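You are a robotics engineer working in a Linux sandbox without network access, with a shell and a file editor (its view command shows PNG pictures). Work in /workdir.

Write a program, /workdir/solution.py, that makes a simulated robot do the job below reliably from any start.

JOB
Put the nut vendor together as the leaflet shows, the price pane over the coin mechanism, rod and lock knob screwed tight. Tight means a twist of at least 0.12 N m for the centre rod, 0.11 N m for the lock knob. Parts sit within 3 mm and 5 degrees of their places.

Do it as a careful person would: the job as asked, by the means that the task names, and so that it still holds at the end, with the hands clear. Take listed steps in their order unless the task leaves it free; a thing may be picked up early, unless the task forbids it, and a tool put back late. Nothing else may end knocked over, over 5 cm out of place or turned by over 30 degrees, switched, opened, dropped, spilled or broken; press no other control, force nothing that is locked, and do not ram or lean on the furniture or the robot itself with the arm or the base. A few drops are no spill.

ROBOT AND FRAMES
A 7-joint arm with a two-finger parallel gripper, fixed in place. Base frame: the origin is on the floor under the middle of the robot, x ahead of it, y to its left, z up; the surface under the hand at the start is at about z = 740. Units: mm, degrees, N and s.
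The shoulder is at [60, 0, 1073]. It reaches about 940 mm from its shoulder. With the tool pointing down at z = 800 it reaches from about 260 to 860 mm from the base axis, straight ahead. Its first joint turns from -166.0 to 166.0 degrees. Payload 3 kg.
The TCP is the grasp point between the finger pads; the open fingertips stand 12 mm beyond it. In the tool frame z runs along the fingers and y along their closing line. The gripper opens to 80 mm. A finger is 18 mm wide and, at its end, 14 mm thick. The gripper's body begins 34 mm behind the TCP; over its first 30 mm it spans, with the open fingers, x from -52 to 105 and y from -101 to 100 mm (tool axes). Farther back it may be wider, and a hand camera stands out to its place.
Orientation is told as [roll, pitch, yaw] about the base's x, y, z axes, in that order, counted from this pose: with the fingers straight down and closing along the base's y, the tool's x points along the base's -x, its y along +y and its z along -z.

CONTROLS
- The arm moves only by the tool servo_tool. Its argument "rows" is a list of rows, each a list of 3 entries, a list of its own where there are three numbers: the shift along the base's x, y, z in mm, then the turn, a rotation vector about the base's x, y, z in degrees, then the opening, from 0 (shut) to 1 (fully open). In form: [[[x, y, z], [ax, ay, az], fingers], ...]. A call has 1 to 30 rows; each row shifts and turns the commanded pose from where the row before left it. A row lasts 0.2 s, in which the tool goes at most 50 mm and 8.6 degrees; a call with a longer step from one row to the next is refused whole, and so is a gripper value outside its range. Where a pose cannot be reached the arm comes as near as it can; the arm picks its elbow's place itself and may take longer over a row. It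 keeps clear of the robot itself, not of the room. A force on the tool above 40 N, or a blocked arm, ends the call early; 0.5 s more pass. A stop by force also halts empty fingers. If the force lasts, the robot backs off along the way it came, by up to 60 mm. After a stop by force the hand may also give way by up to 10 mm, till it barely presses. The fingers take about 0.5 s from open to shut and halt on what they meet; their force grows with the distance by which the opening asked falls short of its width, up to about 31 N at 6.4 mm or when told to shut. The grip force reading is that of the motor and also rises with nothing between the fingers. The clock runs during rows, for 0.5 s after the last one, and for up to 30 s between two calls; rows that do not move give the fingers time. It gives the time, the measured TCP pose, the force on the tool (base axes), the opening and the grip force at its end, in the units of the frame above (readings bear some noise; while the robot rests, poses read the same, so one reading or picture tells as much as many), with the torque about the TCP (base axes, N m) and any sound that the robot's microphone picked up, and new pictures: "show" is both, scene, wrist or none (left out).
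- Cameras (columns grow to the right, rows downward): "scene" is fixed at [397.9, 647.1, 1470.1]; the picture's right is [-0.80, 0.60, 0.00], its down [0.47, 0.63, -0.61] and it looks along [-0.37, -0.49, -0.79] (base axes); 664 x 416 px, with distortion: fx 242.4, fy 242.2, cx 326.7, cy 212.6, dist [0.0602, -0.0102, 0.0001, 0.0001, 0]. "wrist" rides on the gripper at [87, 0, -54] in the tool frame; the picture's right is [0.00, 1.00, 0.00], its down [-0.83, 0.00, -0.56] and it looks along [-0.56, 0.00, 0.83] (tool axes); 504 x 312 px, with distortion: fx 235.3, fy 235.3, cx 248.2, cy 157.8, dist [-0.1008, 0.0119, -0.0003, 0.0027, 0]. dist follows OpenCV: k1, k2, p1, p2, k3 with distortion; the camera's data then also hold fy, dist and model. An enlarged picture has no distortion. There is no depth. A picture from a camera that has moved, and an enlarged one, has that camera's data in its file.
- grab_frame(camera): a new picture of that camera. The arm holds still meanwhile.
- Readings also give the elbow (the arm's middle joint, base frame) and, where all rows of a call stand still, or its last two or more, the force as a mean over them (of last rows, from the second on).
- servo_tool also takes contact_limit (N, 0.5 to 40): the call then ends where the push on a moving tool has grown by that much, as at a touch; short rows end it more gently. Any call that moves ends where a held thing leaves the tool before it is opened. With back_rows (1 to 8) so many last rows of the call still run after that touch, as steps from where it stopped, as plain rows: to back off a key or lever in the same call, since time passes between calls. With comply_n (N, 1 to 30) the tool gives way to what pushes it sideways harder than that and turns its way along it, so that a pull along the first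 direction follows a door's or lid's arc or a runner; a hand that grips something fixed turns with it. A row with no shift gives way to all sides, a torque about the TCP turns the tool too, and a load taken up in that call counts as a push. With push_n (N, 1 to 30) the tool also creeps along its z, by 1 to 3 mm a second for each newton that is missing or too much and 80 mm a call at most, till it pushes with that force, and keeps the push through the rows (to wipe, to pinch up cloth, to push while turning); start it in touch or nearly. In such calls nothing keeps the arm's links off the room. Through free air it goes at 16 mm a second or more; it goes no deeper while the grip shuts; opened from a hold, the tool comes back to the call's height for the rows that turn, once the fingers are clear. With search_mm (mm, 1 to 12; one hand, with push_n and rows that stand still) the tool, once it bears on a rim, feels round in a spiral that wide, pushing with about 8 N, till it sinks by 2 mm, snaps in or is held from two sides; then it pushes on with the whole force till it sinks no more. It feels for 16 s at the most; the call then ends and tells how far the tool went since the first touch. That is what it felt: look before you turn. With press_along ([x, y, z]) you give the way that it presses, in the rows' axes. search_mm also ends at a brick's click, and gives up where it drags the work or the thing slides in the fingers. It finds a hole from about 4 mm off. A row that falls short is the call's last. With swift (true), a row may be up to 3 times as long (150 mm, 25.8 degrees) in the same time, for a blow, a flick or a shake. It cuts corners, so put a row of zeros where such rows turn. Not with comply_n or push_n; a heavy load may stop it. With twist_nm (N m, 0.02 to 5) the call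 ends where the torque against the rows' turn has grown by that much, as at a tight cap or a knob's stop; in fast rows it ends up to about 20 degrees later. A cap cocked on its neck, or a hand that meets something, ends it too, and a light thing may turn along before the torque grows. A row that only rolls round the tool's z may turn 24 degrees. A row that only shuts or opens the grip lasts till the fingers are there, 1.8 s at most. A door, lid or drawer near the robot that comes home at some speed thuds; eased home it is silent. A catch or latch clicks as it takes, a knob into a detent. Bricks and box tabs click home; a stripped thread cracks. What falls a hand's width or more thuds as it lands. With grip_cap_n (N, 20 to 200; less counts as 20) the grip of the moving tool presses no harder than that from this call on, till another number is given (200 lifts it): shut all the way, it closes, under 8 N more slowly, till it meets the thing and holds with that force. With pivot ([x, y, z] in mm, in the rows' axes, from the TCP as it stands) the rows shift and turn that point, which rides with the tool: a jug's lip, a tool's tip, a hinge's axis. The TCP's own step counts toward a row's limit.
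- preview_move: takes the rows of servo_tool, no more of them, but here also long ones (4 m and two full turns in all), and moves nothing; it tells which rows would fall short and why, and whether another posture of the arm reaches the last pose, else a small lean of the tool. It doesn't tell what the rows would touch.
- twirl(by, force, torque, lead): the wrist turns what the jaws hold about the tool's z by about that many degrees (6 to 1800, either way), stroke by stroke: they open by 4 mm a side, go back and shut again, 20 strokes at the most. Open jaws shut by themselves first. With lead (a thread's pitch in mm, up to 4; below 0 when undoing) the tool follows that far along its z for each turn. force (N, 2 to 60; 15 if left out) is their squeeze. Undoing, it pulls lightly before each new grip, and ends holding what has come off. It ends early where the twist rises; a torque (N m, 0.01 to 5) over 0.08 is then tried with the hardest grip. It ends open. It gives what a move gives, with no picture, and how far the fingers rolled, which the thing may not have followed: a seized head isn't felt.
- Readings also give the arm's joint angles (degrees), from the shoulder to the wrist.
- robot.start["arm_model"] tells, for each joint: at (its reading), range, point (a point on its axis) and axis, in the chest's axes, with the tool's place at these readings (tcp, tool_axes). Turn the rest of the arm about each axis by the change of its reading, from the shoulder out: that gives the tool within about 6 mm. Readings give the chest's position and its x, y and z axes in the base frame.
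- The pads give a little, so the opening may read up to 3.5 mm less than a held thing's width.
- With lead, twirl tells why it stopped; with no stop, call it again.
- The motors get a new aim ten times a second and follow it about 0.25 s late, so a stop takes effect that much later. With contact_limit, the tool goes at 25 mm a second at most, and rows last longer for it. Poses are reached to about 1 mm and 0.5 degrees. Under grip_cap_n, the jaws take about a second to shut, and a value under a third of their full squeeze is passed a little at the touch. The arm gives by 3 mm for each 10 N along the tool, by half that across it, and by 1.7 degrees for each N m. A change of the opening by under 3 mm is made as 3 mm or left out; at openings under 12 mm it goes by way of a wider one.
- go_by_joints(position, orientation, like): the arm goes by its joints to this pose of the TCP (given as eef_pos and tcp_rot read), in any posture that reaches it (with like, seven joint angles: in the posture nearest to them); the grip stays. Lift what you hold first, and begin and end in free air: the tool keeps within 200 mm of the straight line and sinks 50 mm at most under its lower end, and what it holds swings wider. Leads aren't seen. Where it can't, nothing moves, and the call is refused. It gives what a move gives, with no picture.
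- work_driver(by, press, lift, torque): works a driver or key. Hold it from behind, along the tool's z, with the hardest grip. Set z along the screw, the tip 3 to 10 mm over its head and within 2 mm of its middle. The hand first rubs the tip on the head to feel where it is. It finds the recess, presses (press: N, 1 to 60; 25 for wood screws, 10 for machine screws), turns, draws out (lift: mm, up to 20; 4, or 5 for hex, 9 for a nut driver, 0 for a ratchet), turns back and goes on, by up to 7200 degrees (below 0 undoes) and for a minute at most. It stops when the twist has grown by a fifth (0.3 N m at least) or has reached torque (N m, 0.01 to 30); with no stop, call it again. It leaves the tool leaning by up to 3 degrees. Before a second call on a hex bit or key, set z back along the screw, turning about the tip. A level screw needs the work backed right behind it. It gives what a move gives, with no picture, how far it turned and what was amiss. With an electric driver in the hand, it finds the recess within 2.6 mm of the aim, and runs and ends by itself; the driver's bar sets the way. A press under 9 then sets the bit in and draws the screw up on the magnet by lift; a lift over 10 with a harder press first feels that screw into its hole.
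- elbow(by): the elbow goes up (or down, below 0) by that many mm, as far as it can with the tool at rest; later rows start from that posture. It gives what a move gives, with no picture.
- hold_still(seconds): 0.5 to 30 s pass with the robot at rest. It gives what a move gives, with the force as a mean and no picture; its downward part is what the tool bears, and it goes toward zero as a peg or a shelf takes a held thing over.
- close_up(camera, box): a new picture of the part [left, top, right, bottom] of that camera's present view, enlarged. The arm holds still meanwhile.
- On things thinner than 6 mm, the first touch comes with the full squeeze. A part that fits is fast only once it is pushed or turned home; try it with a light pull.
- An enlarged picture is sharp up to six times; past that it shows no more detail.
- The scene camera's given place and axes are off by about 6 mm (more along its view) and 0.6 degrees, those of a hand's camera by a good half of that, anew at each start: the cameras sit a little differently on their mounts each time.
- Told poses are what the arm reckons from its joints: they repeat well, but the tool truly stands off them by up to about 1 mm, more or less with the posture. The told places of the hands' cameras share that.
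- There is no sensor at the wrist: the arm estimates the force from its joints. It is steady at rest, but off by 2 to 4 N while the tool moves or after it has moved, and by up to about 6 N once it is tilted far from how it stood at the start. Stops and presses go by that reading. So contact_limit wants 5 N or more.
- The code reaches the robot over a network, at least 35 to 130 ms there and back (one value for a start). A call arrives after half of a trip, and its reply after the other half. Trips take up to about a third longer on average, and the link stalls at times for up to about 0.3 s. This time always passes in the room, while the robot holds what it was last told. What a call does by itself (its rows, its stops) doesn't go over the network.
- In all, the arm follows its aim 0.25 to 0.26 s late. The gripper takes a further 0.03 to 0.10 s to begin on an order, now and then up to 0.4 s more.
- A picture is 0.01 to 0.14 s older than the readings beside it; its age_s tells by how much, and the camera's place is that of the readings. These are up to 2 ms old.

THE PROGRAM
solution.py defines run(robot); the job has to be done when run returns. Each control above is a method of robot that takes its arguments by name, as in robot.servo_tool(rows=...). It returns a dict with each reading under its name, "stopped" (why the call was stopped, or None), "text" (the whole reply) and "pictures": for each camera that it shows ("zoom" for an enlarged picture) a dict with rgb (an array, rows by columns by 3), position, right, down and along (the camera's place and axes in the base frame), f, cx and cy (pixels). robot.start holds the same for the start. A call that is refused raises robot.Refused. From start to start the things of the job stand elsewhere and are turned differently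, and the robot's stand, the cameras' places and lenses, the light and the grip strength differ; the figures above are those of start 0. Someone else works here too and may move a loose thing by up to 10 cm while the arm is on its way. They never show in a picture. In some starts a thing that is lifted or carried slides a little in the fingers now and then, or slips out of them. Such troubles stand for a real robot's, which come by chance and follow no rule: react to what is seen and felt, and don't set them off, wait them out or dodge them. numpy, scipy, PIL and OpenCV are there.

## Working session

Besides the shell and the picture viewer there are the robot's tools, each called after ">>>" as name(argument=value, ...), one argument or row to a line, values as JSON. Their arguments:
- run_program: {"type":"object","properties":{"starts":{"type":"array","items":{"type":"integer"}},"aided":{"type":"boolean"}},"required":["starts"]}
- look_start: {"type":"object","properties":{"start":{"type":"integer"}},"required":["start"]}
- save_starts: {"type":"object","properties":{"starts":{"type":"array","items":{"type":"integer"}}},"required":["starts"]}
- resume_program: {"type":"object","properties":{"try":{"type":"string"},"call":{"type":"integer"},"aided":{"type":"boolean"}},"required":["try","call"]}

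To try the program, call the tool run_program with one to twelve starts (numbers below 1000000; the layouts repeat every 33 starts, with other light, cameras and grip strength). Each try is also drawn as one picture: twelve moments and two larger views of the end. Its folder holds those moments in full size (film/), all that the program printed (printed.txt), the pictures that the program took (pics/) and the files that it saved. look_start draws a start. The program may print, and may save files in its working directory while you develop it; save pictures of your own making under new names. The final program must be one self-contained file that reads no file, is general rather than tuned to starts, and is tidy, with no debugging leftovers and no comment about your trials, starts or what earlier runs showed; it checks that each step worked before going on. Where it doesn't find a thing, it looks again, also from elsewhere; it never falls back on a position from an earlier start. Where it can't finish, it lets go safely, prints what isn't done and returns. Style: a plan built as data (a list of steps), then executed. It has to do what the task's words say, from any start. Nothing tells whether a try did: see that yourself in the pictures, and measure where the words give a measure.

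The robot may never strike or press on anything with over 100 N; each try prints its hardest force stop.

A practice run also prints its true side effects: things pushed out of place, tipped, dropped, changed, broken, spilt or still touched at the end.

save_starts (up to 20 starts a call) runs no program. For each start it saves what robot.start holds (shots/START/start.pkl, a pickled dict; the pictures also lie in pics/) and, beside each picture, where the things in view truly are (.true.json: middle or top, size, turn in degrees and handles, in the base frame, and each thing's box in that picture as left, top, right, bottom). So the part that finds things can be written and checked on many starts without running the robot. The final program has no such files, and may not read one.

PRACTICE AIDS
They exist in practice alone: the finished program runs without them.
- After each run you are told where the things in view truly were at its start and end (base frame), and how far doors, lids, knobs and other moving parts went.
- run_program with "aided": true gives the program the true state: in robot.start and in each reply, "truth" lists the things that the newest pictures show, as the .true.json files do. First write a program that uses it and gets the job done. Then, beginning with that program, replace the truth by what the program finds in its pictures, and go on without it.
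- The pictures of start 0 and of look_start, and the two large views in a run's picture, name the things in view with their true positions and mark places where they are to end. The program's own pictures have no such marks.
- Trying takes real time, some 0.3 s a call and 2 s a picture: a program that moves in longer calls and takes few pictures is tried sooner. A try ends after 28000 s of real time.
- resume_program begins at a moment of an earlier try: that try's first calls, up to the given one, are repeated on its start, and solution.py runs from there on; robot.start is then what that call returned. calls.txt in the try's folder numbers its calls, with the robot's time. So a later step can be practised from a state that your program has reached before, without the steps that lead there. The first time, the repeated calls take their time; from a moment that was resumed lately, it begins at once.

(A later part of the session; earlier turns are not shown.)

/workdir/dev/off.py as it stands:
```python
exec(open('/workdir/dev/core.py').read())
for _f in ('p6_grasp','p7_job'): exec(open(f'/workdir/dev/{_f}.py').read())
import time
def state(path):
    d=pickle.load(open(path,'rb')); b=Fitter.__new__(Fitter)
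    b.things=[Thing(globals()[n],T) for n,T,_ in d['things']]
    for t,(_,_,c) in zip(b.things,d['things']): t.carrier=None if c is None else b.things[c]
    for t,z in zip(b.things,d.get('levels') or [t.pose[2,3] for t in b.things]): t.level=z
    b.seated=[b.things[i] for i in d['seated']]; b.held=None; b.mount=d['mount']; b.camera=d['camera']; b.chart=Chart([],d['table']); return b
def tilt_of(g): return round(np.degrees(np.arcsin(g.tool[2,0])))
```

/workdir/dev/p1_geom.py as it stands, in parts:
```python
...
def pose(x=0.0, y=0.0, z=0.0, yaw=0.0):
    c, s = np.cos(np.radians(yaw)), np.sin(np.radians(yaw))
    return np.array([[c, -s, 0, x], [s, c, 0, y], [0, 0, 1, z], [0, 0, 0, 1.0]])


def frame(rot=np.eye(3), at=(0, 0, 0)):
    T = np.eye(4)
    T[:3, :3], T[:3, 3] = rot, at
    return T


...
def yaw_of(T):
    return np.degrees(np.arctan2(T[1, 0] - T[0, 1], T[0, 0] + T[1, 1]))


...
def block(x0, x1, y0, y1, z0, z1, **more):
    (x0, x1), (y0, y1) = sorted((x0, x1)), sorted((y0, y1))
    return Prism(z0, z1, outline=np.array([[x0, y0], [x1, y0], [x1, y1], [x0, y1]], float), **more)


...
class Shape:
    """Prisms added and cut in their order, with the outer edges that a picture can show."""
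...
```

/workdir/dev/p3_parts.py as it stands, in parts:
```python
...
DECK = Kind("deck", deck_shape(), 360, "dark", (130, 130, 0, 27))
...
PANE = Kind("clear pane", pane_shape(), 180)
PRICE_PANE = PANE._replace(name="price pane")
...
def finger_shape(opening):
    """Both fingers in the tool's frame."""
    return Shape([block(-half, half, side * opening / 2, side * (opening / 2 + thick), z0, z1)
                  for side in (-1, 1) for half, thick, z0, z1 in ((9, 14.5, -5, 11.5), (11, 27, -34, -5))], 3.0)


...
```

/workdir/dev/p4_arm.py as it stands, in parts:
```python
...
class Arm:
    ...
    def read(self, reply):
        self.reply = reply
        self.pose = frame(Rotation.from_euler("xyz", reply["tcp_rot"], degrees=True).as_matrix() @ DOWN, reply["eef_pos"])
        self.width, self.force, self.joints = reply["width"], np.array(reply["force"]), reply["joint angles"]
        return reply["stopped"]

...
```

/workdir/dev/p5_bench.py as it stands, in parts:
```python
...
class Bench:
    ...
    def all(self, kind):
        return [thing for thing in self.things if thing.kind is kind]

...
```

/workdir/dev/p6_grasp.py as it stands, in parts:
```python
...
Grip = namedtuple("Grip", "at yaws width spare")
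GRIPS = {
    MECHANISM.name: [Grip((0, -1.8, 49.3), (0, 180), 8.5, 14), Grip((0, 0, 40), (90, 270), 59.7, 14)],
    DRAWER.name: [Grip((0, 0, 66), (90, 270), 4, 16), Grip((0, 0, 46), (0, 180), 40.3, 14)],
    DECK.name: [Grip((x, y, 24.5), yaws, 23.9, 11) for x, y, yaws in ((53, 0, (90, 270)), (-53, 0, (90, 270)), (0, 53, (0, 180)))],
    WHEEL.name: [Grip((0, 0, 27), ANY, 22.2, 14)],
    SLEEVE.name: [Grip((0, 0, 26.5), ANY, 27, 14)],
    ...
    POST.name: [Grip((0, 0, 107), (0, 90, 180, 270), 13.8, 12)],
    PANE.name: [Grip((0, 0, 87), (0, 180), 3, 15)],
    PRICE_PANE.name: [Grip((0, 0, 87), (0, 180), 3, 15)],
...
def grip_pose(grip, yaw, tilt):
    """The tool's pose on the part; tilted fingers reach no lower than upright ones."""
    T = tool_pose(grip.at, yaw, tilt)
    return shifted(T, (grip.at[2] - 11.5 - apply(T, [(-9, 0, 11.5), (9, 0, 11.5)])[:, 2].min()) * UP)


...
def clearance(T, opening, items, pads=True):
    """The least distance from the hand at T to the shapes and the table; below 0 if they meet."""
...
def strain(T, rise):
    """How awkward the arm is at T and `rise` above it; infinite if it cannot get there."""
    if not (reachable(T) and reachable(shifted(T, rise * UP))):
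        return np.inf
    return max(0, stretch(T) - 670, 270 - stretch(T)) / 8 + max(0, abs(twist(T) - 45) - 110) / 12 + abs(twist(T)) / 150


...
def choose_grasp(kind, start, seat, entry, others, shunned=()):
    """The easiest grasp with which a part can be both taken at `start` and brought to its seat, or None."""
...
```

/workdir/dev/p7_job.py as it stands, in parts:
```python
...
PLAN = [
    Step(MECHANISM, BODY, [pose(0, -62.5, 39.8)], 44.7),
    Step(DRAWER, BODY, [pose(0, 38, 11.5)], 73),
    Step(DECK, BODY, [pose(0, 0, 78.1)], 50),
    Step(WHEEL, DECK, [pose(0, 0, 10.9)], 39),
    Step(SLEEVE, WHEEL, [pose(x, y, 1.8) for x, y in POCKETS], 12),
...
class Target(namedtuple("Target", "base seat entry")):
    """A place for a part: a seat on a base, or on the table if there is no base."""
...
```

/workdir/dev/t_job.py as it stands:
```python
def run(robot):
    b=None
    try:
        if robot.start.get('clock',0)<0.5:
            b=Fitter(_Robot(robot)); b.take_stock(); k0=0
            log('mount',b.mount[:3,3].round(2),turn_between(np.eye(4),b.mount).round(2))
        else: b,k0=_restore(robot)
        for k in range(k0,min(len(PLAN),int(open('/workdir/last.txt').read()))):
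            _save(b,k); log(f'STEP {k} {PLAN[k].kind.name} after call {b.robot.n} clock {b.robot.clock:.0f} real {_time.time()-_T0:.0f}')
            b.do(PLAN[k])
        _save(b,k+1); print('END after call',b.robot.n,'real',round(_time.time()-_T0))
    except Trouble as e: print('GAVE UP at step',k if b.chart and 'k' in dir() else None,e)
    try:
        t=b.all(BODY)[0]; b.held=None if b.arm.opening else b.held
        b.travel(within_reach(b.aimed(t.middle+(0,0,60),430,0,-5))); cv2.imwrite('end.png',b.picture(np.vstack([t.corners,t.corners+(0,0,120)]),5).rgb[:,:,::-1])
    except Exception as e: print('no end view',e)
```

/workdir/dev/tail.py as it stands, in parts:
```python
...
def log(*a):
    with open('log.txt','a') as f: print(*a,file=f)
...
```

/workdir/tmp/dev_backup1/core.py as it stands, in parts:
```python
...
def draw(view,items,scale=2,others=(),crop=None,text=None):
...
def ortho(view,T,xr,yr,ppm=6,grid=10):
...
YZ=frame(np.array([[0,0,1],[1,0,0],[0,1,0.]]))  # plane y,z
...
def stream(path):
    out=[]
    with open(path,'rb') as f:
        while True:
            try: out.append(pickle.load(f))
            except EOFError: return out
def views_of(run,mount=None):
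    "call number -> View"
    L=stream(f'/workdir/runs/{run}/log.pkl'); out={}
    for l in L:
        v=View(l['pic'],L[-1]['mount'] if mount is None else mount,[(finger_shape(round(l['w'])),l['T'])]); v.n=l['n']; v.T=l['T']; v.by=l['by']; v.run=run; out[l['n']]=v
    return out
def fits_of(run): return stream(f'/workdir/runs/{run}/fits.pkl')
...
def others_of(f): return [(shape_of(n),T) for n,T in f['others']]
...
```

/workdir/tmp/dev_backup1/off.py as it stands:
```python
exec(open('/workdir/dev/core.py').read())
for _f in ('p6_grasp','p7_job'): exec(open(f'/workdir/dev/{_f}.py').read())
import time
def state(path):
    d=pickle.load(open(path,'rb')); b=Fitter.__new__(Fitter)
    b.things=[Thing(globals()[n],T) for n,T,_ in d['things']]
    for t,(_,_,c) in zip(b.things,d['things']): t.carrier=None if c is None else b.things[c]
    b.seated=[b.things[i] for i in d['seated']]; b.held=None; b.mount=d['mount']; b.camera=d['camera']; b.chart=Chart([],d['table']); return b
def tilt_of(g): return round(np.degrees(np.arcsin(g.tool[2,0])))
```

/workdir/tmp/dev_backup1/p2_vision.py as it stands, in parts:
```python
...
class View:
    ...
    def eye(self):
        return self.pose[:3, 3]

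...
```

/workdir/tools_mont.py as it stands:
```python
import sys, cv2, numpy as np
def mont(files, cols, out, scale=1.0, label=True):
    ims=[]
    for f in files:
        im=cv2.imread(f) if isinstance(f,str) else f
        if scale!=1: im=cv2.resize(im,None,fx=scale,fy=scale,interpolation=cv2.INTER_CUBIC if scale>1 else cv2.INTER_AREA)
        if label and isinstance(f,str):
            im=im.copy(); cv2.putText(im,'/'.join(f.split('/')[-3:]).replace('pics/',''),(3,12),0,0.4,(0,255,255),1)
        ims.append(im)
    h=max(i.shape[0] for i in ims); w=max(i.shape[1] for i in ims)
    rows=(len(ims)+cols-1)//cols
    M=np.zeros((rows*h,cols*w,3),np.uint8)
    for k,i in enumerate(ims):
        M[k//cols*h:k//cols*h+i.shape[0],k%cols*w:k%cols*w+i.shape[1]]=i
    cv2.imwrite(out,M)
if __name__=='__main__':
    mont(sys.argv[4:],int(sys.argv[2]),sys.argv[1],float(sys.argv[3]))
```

```bash
cd /workdir && cat runs/027_start3/log.txt | tail -30; cat > tmp/a.py <<'E'
exec(open('/workdir/dev/off.py').read())
b=state('/workdir/runs/027_start3/state8.pkl')
for t in b.things: print(t.kind.name,t.pose[:3,3].round(1),round(yaw_of(t.pose),1),round(t.level,1))
part=b.all(PRICE_PANE)[0]; step=PLAN[8]; tg=Target(b.all(DECK)[0],step.seats[0],step.entry)
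others=b.others(part)
for grip in GRIPS[part.kind.name]:
  for yaw in (0,180):
    for tilt in (0,8,-8,16,-16):
        tool=grip_pose(grip,yaw,tilt); T=part.pose@tool
        print(yaw,tilt,round(strain(T,45),1),round(clearance(T,18,others),1),round(clearance(T,18,[(part.shape,part.pose)],pads=False),1),[ (round(strain(tg.pose@pose(yaw=tu)@tool,109),1),round(clearance(tg.pose@pose(yaw=tu)@tool,12.5,others),1)) for tu in (0,180)])
E
python3 tmp/a.py
```

```text
STEP 7 post after call 313 clock 656 real 1
    315 recheck POST 0.90/296 at [935.8 117.  745.4] -73.8 d [-0.88 -0.2   0.2 ] [ 0.1 -0.  -0.3]
  #315 approach cost 15.9 at(0, 0, 107) tilt -34 tw 9>104 st 702 early 0
    318 take POST 0.96/162 at [935.6 116.9 745.1] -73.5 d [-0.06 -0.77 -0.45] [-0.4 -0.1  0.2]
  #319 take width 13.5 F[-1.  -0.9 -0.8]
    321 inhand POST 0.95/216 at [609.8 333.  881.3] 45.0 d [ 0.22  0.98 -0.12] [0.3 0.1 0.1]
    322 recheck DECK 0.91/352 at [531.4 333.6 817.4] -45.0 d [-0.23  0.28  0.12] [ 0.1 -0.1 -0. ]
    324 inhand POST 0.96/217 at [608.5 332.8 856.2] 44.9 d [-0.14 -0.22 -0.14] [-0.   0.1 -0. ]
    325 recheck DECK 0.85/341 at [531.4 333.2 817.5] -44.9 d [-0.06 -0.37  0.25] [ 0.  -0.   0.1]
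  #331 land [-0.47  0.05 -0.1  -0.23  0.21  0.12]
   #332 stop: stopped in row 10: the force on the tool changed by as much as was ask
  #332 insert left 0.6 off(0, 0) F[-1.7 -1.3  1.4]
    336 sits POST 0.92/296 at [608.7 333.7 829.1] 45.2 d [0.07 0.27 0.61] [0.5 0.3 0. ]
    336 sits POST 0.65/408 at [610.2 331.2 831.1] 49.9 d [ 1.62 -2.18 -0.42] [-0.5 -0.5  4.7]
    336 sits POST 0.58/300 at [610.1 331.8 834.3] 47.7 d [ 1.5  -1.6  -0.24] [-0.3 -0.4  2.6]
    336 sits POST 0.69/228 at [610.2 332.  839.4] 45.4 d [ 1.65 -1.42  0.92] [-0.2 -0.3  0.3]
  #336 sits True
STEP 8 price pane after call 336 clock 690 real 55
TROUBLE there is no way to grasp the price pane
TROUBLE there is no way to grasp the price pane
TROUBLE there is no way to grasp the price pane
TROUBLE there is no way to grasp the price pane
TROUBLE there is no way to grasp the price pane
leaflet [564. 690. 740.] -62.7 740.0
body [532.3 332.3 740.6] -45.0 740.6
lid [240.9 620.1 739.1] 70.2 739.1
deck [531.4 333.2 817.5] -44.9 817.3
post rack [880.8 129.9 740.2] -73.5 740.2
post [454.2 333.  828.4] -44.9 828.3
post [531.6 256.  828.4] 45.1 828.2
post [531.2 410.4 828.5] -134.9 828.2
post [608.6 333.4 828.5] 45.1 828.2
centre rod [532.3 332.6 856.6] -45.0 856.6
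pane rack [735.4 264.1 740.1] -33.6 740.1
price pane [705.6 219.1 745.1] -33.6 745.1
clear pane [725.5 249.1 745.1] -33.6 745.1
clear pane [745.4 279.1 745.1] -33.6 745.1
clear pane [765.3 309.1 745.1] -33.6 745.1
coin drawer [559.7 359.7 752.5] 135.0 752.5
wheel [531.7 332.4 828.4] 74.8 828.1
chute cover [531.4 333.2 852.5] -44.9 852.3
sleeve [506.3 339.3 830. ] -165.2 829.8
sleeve [550.5 351.  830.2] -15.2 829.9
sleeve [538.5 306.9 830. ] 74.8 829.8
coin mechanism [488.1 288.2 779.7] -45.0 779.7
lock knob [629.9 128.4 739.9] 40.0 739.9
0 0 0.3 -1 7.5 [(np.float64(1.7), np.float64(-1.2)), (np.float64(0.7), np.float64(-1.2))]
0 8 0.3 -1.2 7.5 [(np.float64(1.7), np.float64(-0.3)), (np.float64(0.7), np.float64(-0.0))]
0 -8 0.3 -1.2 7.5 [(np.float64(1.7), np.float64(-0.0)), (np.float64(0.7), np.float64(-0.3))]
0 16 0.3 -1.5 7.5 [(np.float64(1.7), np.float64(1.0)), (np.float64(0.7), np.float64(1.6))]
0 -16 0.3 -8.0 7.5 [(np.float64(1.7), np.float64(1.6)), (np.float64(0.7), np.float64(1.0))]
180 0 0.9 -1 7.5 [(np.float64(0.7), np.float64(-1.2)), (np.float64(1.7), np.float64(-1.2))]
180 8 0.9 -1.2 7.5 [(np.float64(0.7), np.float64(-0.0)), (np.float64(1.7), np.float64(-0.3))]
180 -8 0.9 -1.2 7.5 [(np.float64(0.7), np.float64(-0.3)), (np.float64(1.7), np.float64(-0.0))]
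180 16 0.9 -1.5 7.5 [(np.float64(0.7), np.float64(1.6)), (np.float64(1.7), np.float64(1.0))]
180 -16 0.9 -1.5 7.5 [(np.float64(0.7), np.float64(1.0)), (np.float64(1.7), np.float64(1.6))]
```

View /workdir/start0/pics/000_scene.png

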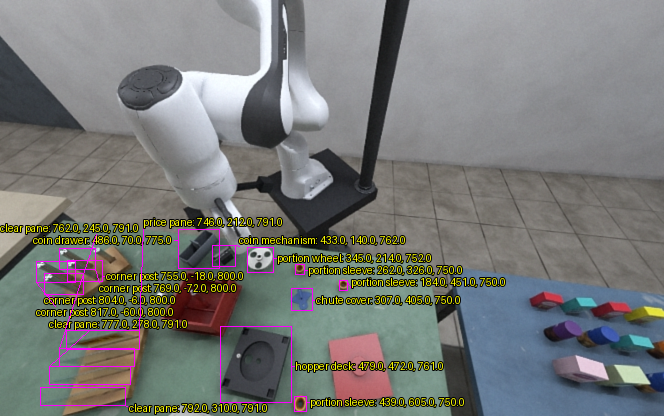

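```bash
cd /workdir && cat > tmp/a.py <<'E'
exec(open('/workdir/dev/core.py').read())
V=views_of('026_start4')
for n,v in V.items():
    print(n,v.by,round(v.f),end=' | ')
L=stream('/workdir/runs/026_start4/log.pkl')
v=V[L[0]['n']]
# fingers seen on the plane x=+9 of the tool
T=v.T@frame(np.eye(3),(9,0,0))@YZ
im=ortho(v,T,(-80,80),(-45,20),6,10)
cv2.imwrite('/workdir/tmp/m.png',im)
print(L[0]['w'])
E
python3 tmp/a.py
```

```text
2 draw_chart 194 | 4 draw_chart 194 | 6 draw_chart 194 | 8 draw_chart 194 | 10 draw_chart 194 | 12 draw_chart 194 | 14 draw_chart 194 | 16 draw_chart 194 | 18 draw_chart 194 | 20 draw_chart 194 | 22 inspect 351 | 24 calibrate 323 | 26 calibrate 370 | 28 calibrate 347 | 30 calibrate 401 | 32 inspect 545 | 34 inspect 568 | 36 inspect 691 | 38 inspect 502 | 39 inspect 687 | 41 inspect 870 | 43 inspect 884 | 44 inspect 1209 | 45 inspect 1311 | 46 inspect 1298 | 48 inspect 1406 | 50 inspect 1405 | 52 inspect 1405 | 54 inspect 1401 | 56 inspect 1406 | 58 inspect 1406 | 60 draw_chart 194 | 62 draw_chart 194 | 64 draw_chart 194 | 66 draw_chart 194 | 68 draw_chart 194 | 72 draw_chart 194 | 74 draw_chart 194 | 76 draw_chart 194 | 78 draw_chart 194 | 80 inspect 1376 | 82 inspect 1406 | 84 run 296 | 86 run 347 | 88 run 374 | 90 run 368 | 92 run 450 | 95 run 400 | 97 run 490 | 99 run 670 | 101 run 555 | 103 run 631 | 106 run 454 | 110 run 461 | 112 run 563 | 114 run 432 | 116 run 570 | 118 run 651 | 123 run 745 | 125 run 876 | 127 run 756 | 129 run 475 | 131 run 690 | 133 run 462 | 135 run 1110 | 138 run 688 | 140 run 812 | 143 run 687 | 147 run 690 | 149 run 826 | 153 run 654 | 155 run 930 | 157 run 1184 | 161 run 1289 | 163 run 1400 | 165 run 1339 | 169 run 1406 | 171 run 1405 | 173 run 1079 | 175 run 1252 | 177 run 1248 | 180 run 486 | 182 run 299 | 184 run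 367 | 186 run 303 | 189 run 313 | 191 run 319 | 193 run 384 | 195 run 334 | 197 run 468 | 80.2
```

View /workdir/tmp/m.png

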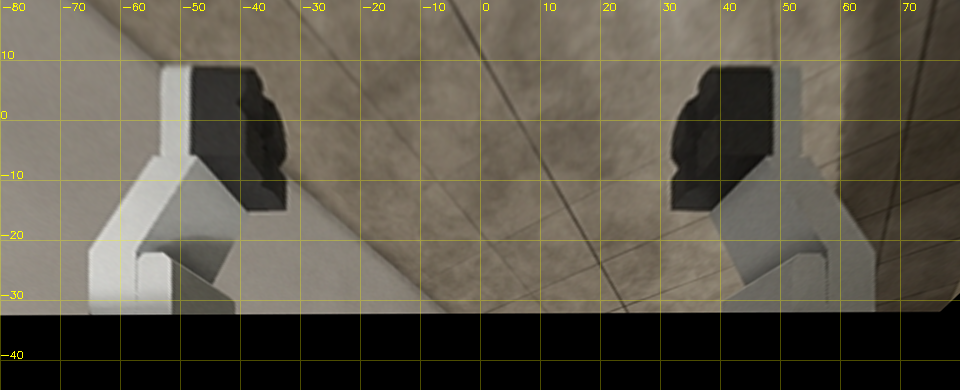

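```bash
cd /workdir && python3 - <<'E'
import re
p='dev/p3_parts.py'; s=open(p).read()
s=s.replace("""    return Shape([block(-half, half, side * opening / 2, side * (opening / 2 + thick), z0, z1)
                  for side in (-1, 1) for half, thick, z0, z1 in ((9, 14.5, -5, 11.5), (11, 27, -34, -5))], 3.0)""",
"""    pieces = ((9, 14.5, -5, 11.5), (10, 20, -11, -5), (11, 27, -34, -11))
    return Shape([block(-half, half, side * opening / 2, side * (opening / 2 + thick), z0, z1)
                  for side in (-1, 1) for half, thick, z0, z1 in pieces], 3.0)""")
open(p,'w').write(s)
p='dev/p6_grasp.py'; s=open(p).read()
s=s.replace("Grip((0, 0, 87), (0, 180), 3, 15)","Grip((0, 0, 89), (0, 180), 3, 15)")
open(p,'w').write(s)
E
cat > tmp/a.py <<'E'
exec(open('/workdir/dev/off.py').read())
b=state('/workdir/runs/027_start3/state8.pkl')
part=b.all(PRICE_PANE)[0]; step=PLAN[8]; tg=Target(b.all(DECK)[0],step.seats[0],step.entry)
g=choose_grasp(part.kind,part.pose,tg.pose,94,b.others(part)); print(g,tilt_of(g))
E
python3 tmp/a.py; cp runs/027_start3/state8.pkl tmp/s3_pane.pkl; echo /workdir/tmp/s3_pane.pkl > resume.txt; ./build.sh t_pane.py t_job.py; grep -n "" runs/027_start3/calls.txt | sed -n '330,345p' | cut -c1-150
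```

```text
Grasp(cost=np.float64(5.310611952277118), grip=Grip(at=(0, 0, 89), yaws=(0, 180), width=3, spare=15), tool=array([[-1.,  0.,  0.,  0.],
       [ 0.,  1.,  0.,  0.],
       [ 0.,  0., -1., 89.],
       [ 0.,  0.,  0.,  1.]]), turn=np.int64(180), early=0) 0
330:330 681.5 s servo_tool
331:331 682.7 s servo_tool
332:332 685.7 s servo_tool
333:333 686.5 s servo_tool
334:334 687.8 s servo_tool
335:335 690.4 s servo_tool
336:336 690.5 s close_up
337:337 691.7 s servo_tool
338:338 694.3 s servo_tool
339:339 695.4 s servo_tool
340:340 698.0 s servo_tool
341:341 699.1 s servo_tool
342:342 701.7 s servo_tool
343:343 702.8 s servo_tool
344:344 705.4 s servo_tool
345:345 706.5 s servo_tool
```

>>> resume_program(
  try="027_start3",
  call=336,
  aided=true,
)

```text
start 3: the program ran to its end; ended at 1195 s after 385 calls; force stops 0; side effects: vd lid is still touched; picture: runs/028_start3/film.png
truly, at the start (base frame, mm): coin drawer middle [550.0, 66.0, 775.0], turned 151.0 degrees; coin mechanism middle [444.0, 221.0, 762.0], turned 15.0 degrees; hopper deck middle [408.0, 525.0, 761.0], turned -39.0 degrees; portion wheel middle [343.0, 383.0, 752.0], turned -45.0 degrees; portion sleeve middle [118.0, 498.0, 750.0], turned 170.0 degrees; portion sleeve middle [383.0, 316.0, 750.0], turned 134.0 degrees; portion sleeve middle [72.0, 561.0, 750.0], turned 107.0 degrees; chute cover middle [231.0, 417.0, 750.0], turned 114.0 degrees; corner post middle [872.0, 157.0, 800.0], turned -74.0 degrees; corner post middle [887.0, 103.0, 800.0], turned -74.0 degrees; corner post middle [920.0, 171.0, 800.0], turned -74.0 degrees; corner post middle [935.0, 118.0, 800.0], turned -74.0 degrees; clear pane middle [766.0, 311.0, 791.0], turned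 -34.0 degrees; clear pane middle [746.0, 281.0, 791.0], turned -34.0 degrees; clear pane middle [726.0, 251.0, 791.0], turned -34.0 degrees; price pane middle [706.0, 221.0, 791.0], turned -34.0 degrees
truly, at the end (base frame, mm): hopper deck middle [531.0, 332.0, 840.0], turned -45.0 degrees; portion wheel middle [531.0, 332.0, 841.0], turned -45.0 degrees; portion sleeve middle [506.0, 339.0, 841.0], turned -86.0 degrees; portion sleeve middle [550.0, 350.0, 841.0], turned 51.0 degrees; chute cover middle [517.0, 319.0, 863.0], turned -45.0 degrees; corner post middle [454.0, 332.0, 884.0], turned -45.0 degrees; corner post middle [531.0, 410.0, 884.0], turned -135.0 degrees; corner post middle [531.0, 255.0, 884.0], turned 45.0 degrees; corner post middle [608.0, 332.0, 884.0], turned 45.0 degrees; clear pane middle [492.0, 371.0, 891.0], turned 45.0 degrees; clear pane middle [570.0, 294.0, 891.0], turned 45.0 degrees; clear pane middle [570.0, 371.0, 891.0], turned 135.0 degrees; price pane middle [493.0, 294.0, 891.0], turned 135.0 degrees; vendor lid middle [531.0, 329.0, 1095.0], turned 128.0 degrees; centre rod middle [530.0, 332.0, 911.0], turned -38.0 degrees; lock knob middle [630.0, 128.0, 750.0], turned 68.0 degrees
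TROUBLE the clear pane does not go in
TROUBLE the lid does not sit on its seat
TROUBLE the deck cannot be found
TROUBLE the deck cannot be found
TROUBLE the arm cannot get to its goal
TROUBLE the arm cannot get to its goal
GAVE UP at step 10 the arm cannot get to its goal
TROUBLE the arm cannot get to its goal
no end view the arm cannot get to its goal
```

```bash
cd /workdir && grep -v " sits " runs/028_start3/log.txt | cut -c1-170 | head -170
```

```text
STEP 8 price pane after call 337 clock 692 real 47
    340 recheck PANE_RACK 0.86/793 at [735.9 263.5 739.7] -33.7 d [ 0.5  -0.55 -0.38] [ 0.   0.  -0.1]
  #340 approach cost 5.3 at(0, 0, 89) tilt 0 tw -52>101 st 595 early 0
    343 take PANE 0.67/221 at [704.4 217.5 744.6] -34.0 d [-1.68 -0.87 -0.1 ] [-0.9  0.6 -0.4]
  #344 take width 2.3 F[-2.  -1.3 -0.4]
    347 inhand PANE 0.79/301 at [491.1 294.9 957.7] 135.9 d [-1.02 -0.25 -0.  ] [-0.4  0.8  0.7]
    348 recheck DECK 0.78/389 at [532.2 333.2 817.4] -44.9 d [ 0.77 -0.04  0.08] [ 0.   0.1 -0. ]
    350 inhand PANE 0.75/295 at [493.3 294.2 950.5] 135.4 d [-0.24 -0.19  0.02] [-0.1 -0.   0.1]
    351 recheck DECK 0.83/404 at [532.1 333.  817.4] -44.9 d [-0.04 -0.19  0.06] [ 0.   0.1 -0.1]
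    356 mouth POST 0.55/212 at [455.1 333.  828.4] -44.8 d [0.18 0.1  0.02] [ 0.2 -0.3  0.1]
    357 mouth POST 0.88/189 at [532.1 255.8 828.3] 45.1 d [-0.14 -0.02  0.07] [ 0.  0. -0.]
  #357 mouth [-0.01 -0.32] 0.23
  #363 land [ 0.15 -0.68 -0.4   0.01 -0.15  0.39]
   #365 stop: stopped in row 5: the force on the tool changed by as much as was aske
  #365 insert left 0.4 off(0, 0) F[-0.8 -0.9  1. ]
STEP 9 clear pane after call 369 clock 738 real 124
    372 recheck PANE_RACK 0.91/802 at [736.2 263.8 739.5] -33.6 d [ 0.28  0.3  -0.56] [0. 0. 0.]
  #372 approach cost 5.7 at(0, 0, 89) tilt 0 tw -54>99 st 624 early 0
    375 take PANE 0.65/237 at [724.9 247.9 744.4] -34.9 d [-1.22 -1.27 -0.04] [-0.6  0.4 -1.1]
  #376 take width 2.3 F[ 0.2 -2.1 -1.5]
    379 inhand PANE 0.76/295 at [569.2 370.8 958.6] 136.9 d [-0.76 -0.76  0.13] [-0.4  0.3  1.2]
    380 recheck DECK 0.78/393 at [532.  333.  817.3] -44.9 d [-0.07  0.01 -0.01] [ 0.1  0.  -0. ]
    382 inhand PANE 0.76/287 at [570.4 372.  950.6] 134.9 d [-0.39 -0.    0.05] [0.1 0.2 0. ]
    383 recheck DECK 0.81/386 at [532.  333.  817.4] -44.9 d [-0.06 -0.03  0.08] [0.1 0.  0. ]
    388 mouth POST 0.84/190 at [609.1 333.  828.8] 45.1 d [-0.1   0.    0.55] [-0.1  0.1  0. ]
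    389 mouth POST 0.76/221 at [531.8 410.1 828.5] -135.1 d [-0.14 -0.08  0.09] [ 0.  -0.  -0.2]
  #389 mouth [0.04 0.02] 0.19
  #391 land [-0.15 -0.19  0.37 -0.16  0.22 -0.19]
   #393 stop: stopped in row 6: the force on the tool changed by as much as was aske
  #393 insert left 0.4 off(0, 0) F[-1.4 -0.9  1. ]
    399 recheck PANE_RACK 0.96/802 at [735.8 263.7 739.5] -33.6 d [-0.41 -0.14 -0.61] [ 0.1 -0.   0. ]
  #399 approach cost 5.1 at(0, 0, 89) tilt 0 tw -56>15 st 653 early 0
    402 take PANE 0.58/224 at [745.2 276.6 744.6] -34.5 d [-0.58 -1.24  0.08] [-0.4  0.3 -1. ]
  #403 take width 2.3 F[-0.2  0.7 -0.8]
    405 inhand PANE 0.74/299 at [570.2 294.9 958.5] 45.6 d [-0.68  0.63  0.05] [0.4 0.3 0.9]
    406 recheck DECK 0.79/420 at [532.5 332.9 816.8] -44.8 d [ 0.51 -0.07 -0.51] [-0.1  0.1  0.1]
    408 inhand PANE 0.81/297 at [570.8 295.2 949.5] 45.7 d [0.15 0.1  0.11] [ 0.  -0.2  0.1]
    409 recheck DECK 0.76/441 at [532.4 333.  817.2] -44.9 d [-0.15  0.12 -0.12] [-0.1  0.1 -0.1]
    414 mouth POST 0.86/185 at [532.1 256.2 828.5] 45.3 d [-0.43  0.34  0.34] [0.3 0.2 0.1]
    415 mouth POST 0.60/208 at [609.7 333.2 828.1] 45.3 d [ 0.11 -0.04  0.09] [0.1 0.1 0.2]
  #415 mouth [-0.16 -0.25] -0.09
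  #416 land [ 0.17  0.16  0.83  0.18  0.25 -0.13]
   #418 stop: stopped in row 6: the force on the tool changed by as much as was aske
  #418 insert left 0.7 off(0, 0) F[-0.4  0.4  0.6]
    424 recheck PANE_RACK 0.98/793 at [735.6 264.2 739.5] -33.6 d [-0.23  0.55 -0.55] [ 0.1 -0.1 -0. ]
  #424 approach cost 5.5 at(0, 0, 89) tilt 8 tw 123>5 st 668 early 0
    427 take PANE 0.67/243 at [765.5 309.1 744.8] -33.4 d [0.59 0.48 0.02] [ 0.2 -0.1  0.3]
  #428 take width 2.3 F[-1.4 -0.1 -0.8]
    430 inhand PANE 0.84/274 at [492.2 370.5 957.8] -134.7 d [-0.46 -0.29  0.09] [-0.2  0.4  0.1]
    431 recheck DECK 0.73/417 at [532.  332.6 817.3] -44.8 d [-0.4  -0.38  0.05] [ 0.1 -0.   0.1]
    433 inhand PANE 0.82/273 at [491.8 369.3 950.8] -135.0 d [-1.76 -1.56 -0.01] [-0.9  1.  -0.1]
    434 recheck DECK 0.71/423 at [532.  332.9 817.3] -44.8 d [ 0.02  0.22 -0.01] [ 0.1 -0.  -0.1]
    439 mouth POST 0.66/214 at [531.6 410.3 828.5] -135.1 d [-0.08  0.23  0.18] [ 0.1  0.  -0.2]
    440 mouth POST 0.86/153 at [454.7 332.6 828.4] -44.6 d [-0.02  0.02  0.23] [-0.2  0.2  0.2]
  #440 mouth [-0.29 -0.08] -0.04
  #441 land [-0.01 -0.23  0.1  -0.08  0.02  0.17]
   #442 stop: stopped in row 6: the force on the tool changed by as much as was aske
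   #443 stop: stopped in row 3: the force on the tool changed by as much as was aske
  #443 insert JAM left 92.5 off(0, 0) F[0.7 0.6 0.1]
    445 inhand PANE 0.79/268 at [491.6 370.  949.9] -134.4 d [-1.1  -0.43 -0.07] [-0.4  0.4  0.1]
    446 recheck DECK 0.73/416 at [532.3 332.9 817.3] -44.9 d [ 0.29  0.05 -0.04] [ 0.1 -0.  -0.1]
    451 mouth POST 0.68/210 at [532.3 410.1 828.5] -135.3 d [ 0.19 -0.02  0.29] [ 0.1 -0.2 -0.4]
    452 mouth POST 0.87/158 at [455.  332.8 828.2] -44.6 d [-0.06  0.01  0.08] [-0.1  0.2  0.3]
  #452 mouth [ 0.01 -0.02] 0.04
  #457 land [-0.23 -0.03  0.14 -0.17 -0.05  0.05]
   #458 stop: stopped in row 7: the force on the tool changed by as much as was aske
   #459 stop: stopped in row 3: the force on the tool changed by as much as was aske
  #459 insert JAM left 90.8 off(0, 0) F[-0.9  0.   3. ]
    461 inhand PANE 0.77/280 at [491.7 369.4 949.8] -134.9 d [-0.26 -1.05 -0.06] [-0.4  0.4  0. ]
    462 recheck DECK 0.72/433 at [532.2 332.7 817.2] -45.0 d [-0.05 -0.21 -0.1 ] [ 0.1 -0.  -0.1]
    467 mouth POST 0.71/212 at [532.2 410.1 828.4] -135.1 d [-0.04  0.19  0.23] [ 0.1 -0.1 -0.1]
    468 mouth POST 0.88/159 at [455.  332.7 828.1] -44.6 d [-0.02  0.01  0.07] [-0.1  0.2  0.4]
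  #468 mouth [-0.05  0.03] 0.11
  #473 land [-0.14 -0.12 -0.25  0.04 -0.22  0.03]
   #474 stop: stopped in row 7: the force on the tool changed by as much as was aske
   #475 stop: stopped in row 3: the force on the tool changed by as much as was aske
  #475 insert JAM left 90.6 off(0.8, 0) F[-0.1  0.   2.4]
    477 inhand PANE 0.77/281 at [492.1 370.1 949.3] -135.0 d [-0.27 -0.14 -0.04] [-0.2  0.1 -0.1]
    478 recheck DECK 0.74/455 at [532.1 332.6 817.3] -44.9 d [-0.05 -0.06  0.01] [ 0.1 -0.   0.1]
    483 mouth POST 0.80/210 at [531.9 410.1 828.6] -135.1 d [-0.16  0.3   0.23] [ 0.1  0.  -0.2]
    484 mouth POST 0.87/162 at [454.8 332.6 828.2] -44.6 d [-0.08  0.04  0.04] [-0.2  0.2  0.3]
  #484 mouth [-0.18 -0.11] 0.01
  #486 land [ 0.03  0.23  0.12  0.01 -0.15  0.05]
   #487 stop: stopped in row 7: the force on the tool changed by as much as was aske
   #488 stop: stopped in row 3: the force on the tool changed by as much as was aske
  #488 insert JAM left 89.5 off(-0.8, 0) F[-2.2 -0.4  3.2]
    490 inhand PANE 0.73/281 at [491.3 369.5 950. ] -134.5 d [-0.84 -0.77  0.02] [-0.5  0.5  0.1]
    491 recheck DECK 0.73/464 at [532.  332.6 817.5] -44.9 d [-0.16  0.01  0.18] [ 0.1 -0.   0. ]
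    496 mouth POST 0.72/208 at [531.8 410.  828.8] -135.3 d [-0.02  0.13  0.33] [ 0.  -0.1 -0.4]
    497 mouth POST 0.87/164 at [454.7 332.6 828.5] -44.7 d [-0.1   0.13  0.2 ] [-0.2  0.2  0.2]
  #497 mouth [-0.24 -0.1 ] 0.05
  #499 land [-0.16 -0.14 -0.31 -0.17  0.29  0.13]
   #500 stop: stopped in row 8: the force on the tool changed by as much as was aske
   #501 stop: stopped in row 3: the force on the tool changed by as much as was aske
  #501 insert JAM left 88.6 off(0, 0.7) F[-1.1 -0.3  1.9]
    503 inhand PANE 0.66/288 at [491.5 369.4 950.1] -134.9 d [-0.81 -1.06 -0.12] [-0.5  0.6 -0. ]
    504 recheck DECK 0.80/415 at [532.3 332.7 817.4] -44.9 d [0.36 0.05 0.08] [ 0.1 -0.   0. ]
    509 mouth POST 0.72/210 at [532.1 410.1 828.5] -135.3 d [-0.08  0.23  0.15] [ 0.1  0.  -0.4]
    510 mouth POST 0.85/180 at [455.  332.7 828.4] -44.6 d [-0.16  0.21  0.18] [-0.1  0.2  0.3]
  #510 mouth [-0.23 -0.11] -0.01
  #513 land [-0.08  0.07 -0.38  0.33  0.01 -0.  ]
   #514 stop: stopped in row 8: the force on the tool changed by as much as was aske
   #515 stop: stopped in row 3: the force on the tool changed by as much as was aske
  #515 insert JAM left 88.1 off(0, -0.7) F[-1.3 -0.8  0.4]
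    517 inhand PANE 0.69/288 at [496.7 375.7 949.5] -135.0 d [ 4.68  4.87 -0.37] [ 2.2 -2.2 -0. ]
    518 recheck DECK 0.79/447 at [532.3 332.7 817.4] -44.9 d [-0.03  0.01  0.08] [ 0.1 -0.   0. ]
    523 mouth POST 0.75/208 at [532.3 409.9 828.5] -135.1 d [0.15 0.05 0.1 ] [-0.1 -0.2 -0.2]
    524 mouth POST 0.85/183 at [454.9 332.7 828.4] -44.7 d [-0.17  0.17  0.15] [-0.1  0.2  0.2]
  #524 mouth [-0.27 -0.23] 0.07
  #530 land [-0.   -0.27 -0.11 -0.14 -0.1   0.03]
   #531 stop: stopped in row 6: the force on the tool changed by as much as was aske
   #532 stop: stopped in row 3: the force on the tool changed by as much as was aske
  #532 insert JAM left 88.8 off(1.6, 0) F[-1.  -1.4  3.5]
    534 inhand PANE 0.81/252 at [496.3 374.8 950.1] -134.9 d [ 4.42  4.47 -0.05] [ 3.2 -3.2 -0. ]
    535 recheck DECK 0.75/433 at [532.1 332.8 817.3] -44.9 d [-0.23  0.09 -0.04] [ 0.1 -0.  -0. ]
    540 mouth POST 0.71/210 at [532.  410.1 828.5] -135.2 d [0.02 0.07 0.26] [ 0.1 -0.  -0.3]
    541 mouth POST 0.82/173 at [454.7 332.8 828.4] -44.7 d [-0.13  0.16  0.29] [-0.1  0.3  0.2]
  #541 mouth [-0.24 -0.01] -0.02
  #543 land [-0.14 -0.02  0.19  0.07  0.   -0.01]
   #544 stop: stopped in row 6: the force on the tool changed by as much as was aske
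   #545 stop: stopped in row 3: the force on the tool changed by as much as was aske
  #545 insert JAM left 92.3 off(-1.6, 0) F[-0.1  0.   2.1]
TROUBLE the clear pane does not go in
    548 inhand PANE 0.74/223 at [764.9 308.9 815.5] -33.4 d [-0.74 -0.    0.07] [0.2 0.3 0.2]
    549 recheck PANE_RACK 0.96/793 at [735.7 264.1 739.5] -33.6 d [ 0.15 -0.13 -0.56] [ 0.1 -0.1 -0. ]
    551 inhand PANE 0.76/219 at [765.3 308.6 772.6] -33.4 d [-0.35  0.28  0.05] [ 0.2  0.2 -0. ]
    552 recheck PANE_RACK 0.98/793 at [735.7 264.  739.5] -33.6 d [-0.07 -0.09 -0.61] [ 0.1 -0.1  0. ]
  #556 mouth [-0. -0.] 0.00
  #562 land [ 0.09  0.22  0.01 -0.03 -0.23  0.2 ]
  #563 insert left -1.2 off(0, 0) F[-2.3 -0.8  2.7]
    569 recheck PANE_RACK 0.97/802 at [736.2 264.2 739.8] -33.7 d [ 0.53  0.13 -0.29] [ 0.1 -0.  -0.1]
  #569 approach cost 5.8 at(0, 0, 89) tilt -8 tw -57>5 st 669 early 0
    572 take PANE 0.69/225 at [765.  307.6 745.5] -34.0 d [-1.23 -1.26 -0.05] [-1.   0.7 -0.3]
  #573 take width 2.3 F[-2.  -0.5 -1.4]
    575 inhand PANE 0.73/304 at [492.9 371.7 957.9] 46.1 d [-0.26  1.22  0.15] [1.  0.5 0.5]
    576 recheck DECK 0.79/411 at [532.5 333.  817.6] -44.9 d [0.37 0.24 0.29] [ 0.1 -0.1 -0.1]
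    578 inhand PANE 0.78/301 at [494.6 372.2 950.9] 45.1 d [-0.08  0.55  0.08] [ 0.3  0.  -0. ]
    579 recheck DECK 0.74/427 at [532.2 332.7 817.4] -45.0 d [-0.25 -0.37  0.13] [ 0. -0. -0.]
    584 mouth POST 0.77/202 at [532.3 409.8 828.7] -135.4 d [ 0.12 -0.02  0.29] [ 0.1 -0.2 -0.4]
    585 mouth POST 0.81/200 at [454.8 332.8 828.5] -44.5 d [-0.22  0.16  0.24] [-0.   0.3  0.5]
  #585 mouth [-0.03  0.05] 0.06
  #591 land [ 0.87 -0.25  0.15 -0.06 -0.4  -0.09]
  #593 insert left 1.8 off(0, 0) F[-2.8 -2.5  8.7]
STEP 10 lid after call 597 clock 978 real 624
    599 recheck LID 0.90/394 at [241.7 620.3 739.1] 70.1 d [ 0.79  0.16 -0.09] [-0.1  0.  -0.1]
  #599 approach cost 0.7 at(0, 0, 23) tilt 0 tw -4>10 st 568 early 0
    602 take LID 0.88/369 at [241.5 620.6 739.1] 70.1 d [0.38 0.25 0.06] [-0.1 -0.1 -0.4]
  #603 take width 39.7 F[-1.4 -2.8 -1.2]
    605 inhand LID 0.81/370 at [531.9 331.5 985.3] 45.6 d [-0.08 -0.08  0.05] [0.1 0.1 0.1]
    606 recheck DECK 0.54/167 at [532.3 332.7 817.2] -45.1 d [ 0.05  0.07 -0.11] [ 0.  -0.  -0.1]
    608 inhand LID 0.82/368 at [532.4 332.7 976.9] 44.5 d [ 0.01 -0.11  0.06] [-0.1  0.  -0. ]
    609 recheck DECK 0.69/171 at [532.2 332.8 817.1] -44.8 d [-0.1   0.05 -0.16] [ 0.1 -0.   0.2]
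  #611 land [ 0.13 -0.14  0.1   0.4  -0.14 -0.26]
  #612 insert left -2.4 off(0, 0) F[ 0.  -1.6 -2.4]
TROUBLE the lid does not sit on its seat
    622 recheck LID 0.88/355 at [531.8 332.3 931.1] 45.4 d [ 0.36 -0.1   0.03] [0. 0. 0.]
  #622 approach cost 1.0 at(0, 0, 23) tilt 0 tw -35>-35 st 497 early 0
    625 take LID 0.85/300 at [532.1 331.9 931.2] 45.3 d [ 0.3  -0.19 -0.06] [-0.   0.   0.1]
  #626 take width 39.7 F[-0.7 -0.6 -2.5]
    628 inhand LID 0.85/311 at [532.2 332.  984.8] 45.3 d [0.01 0.09 0.06] [0. 0. 0.]
    629 recheck DECK 0.00/0 at [532.2 332.8 817.3] -44.8 d [0. 0. 0.] [0. 0. 0.]
    633 inspect DECK 0.16/625 at [388.9 225.9 817.3] -130.3 d [24.9  21.85 -0.01] [   0.     0.  -130.3]
    637 inspect DECK 0.17/606 at [358.3 207.7 817.4] 77.2 d [-21.67  23.7    0.06] [ 0.   0.  -2.8]
    639 inspect DECK 0.17/624 at [350.7 289.3 817.3] -179.6 d [-13.27  21.3    0.02] [ -0.   -0.  120.4]
    643 inspect DECK 0.16/623 at [392.7 219.2 817.3] 89.8 d [24.69 -8.75  0.01] [-0.   0.  89.8]
    645 inspect DECK 0.15/605 at [309.7 234.1 817.3] -29.5 d [25.72 -9.86 -0.  ] [  0.   -0.  -69.5]
    647 inspect DECK 0.16/623 at [379.  132.1 817.3] 67.2 d [ -5.05 -11.92  -0.01] [ 0.  -0.  17.2]
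    649 inspect DECK 0.19/605 at [359.6 293.3 817.3] -110.5 d [ 19.61 -18.72  -0.  ] [  -0.     0.  -150.5]
    662 inspect DECK 0.12/707 at [1035.7   62.9  817.3] 79.6 d [-20.28 -25.14  -0.01] [ 0.  -0.  39.6]
    664 inspect DECK 0.14/773 at [982.6 -46.1 817.3] -18.3 d [18.61  9.88 -0.01] [ -0.    0.  -98.3]
```

View /workdir/runs/028_start3/film.png

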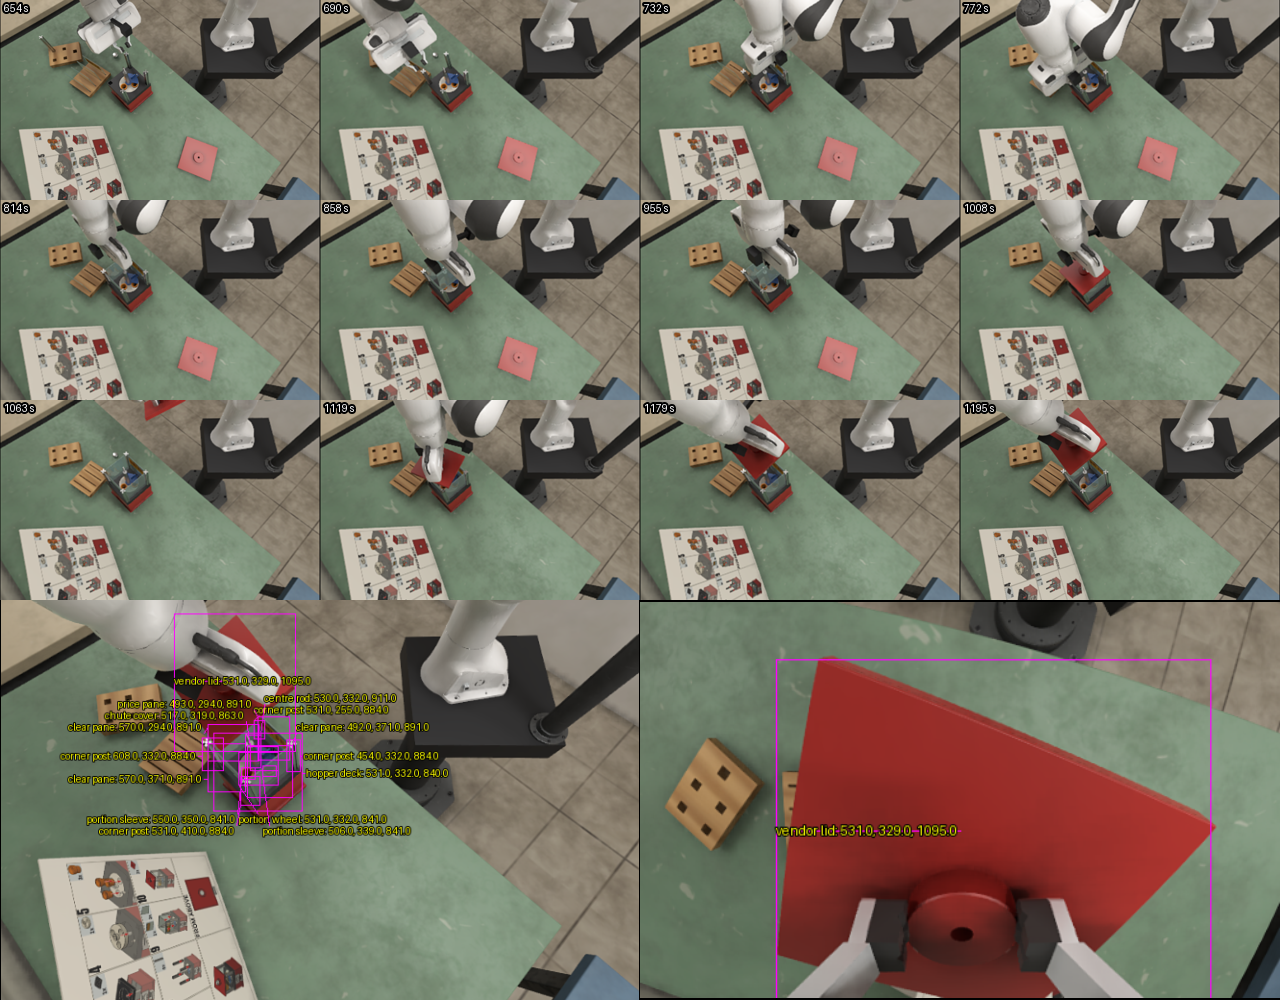

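```bash
cd /workdir; cat > tmp/a.py <<'E'
exec(open('/workdir/dev/core.py').read())
V=views_of('028_start3'); F=[f for f in fits_of('028_start3') if f['tag']=='inhand' and f['name']=='PANE']
ims=[]
for f in F:
    n=f['n'][0]
    if n in (350,433): 
        ims.append(draw(V[n],[(PANE.shape,f['pose'])],1,others_of(f),text=str(n)))
        ims.append(np.ascontiguousarray(V[n].rgb[:,:,::-1]))
        for k in range(2,6): ims.append(draw(V[n+k],[(PANE.shape,f['pose'])],1,others_of(f),text=str(n+k)))
rows=[np.hstack([im[:312] for im in ims[i:i+3]]) for i in range(0,12,3)]
cv2.imwrite('/workdir/tmp/m.png',np.vstack(rows))
E
python3 tmp/a.py
```

```text
(no output)
```

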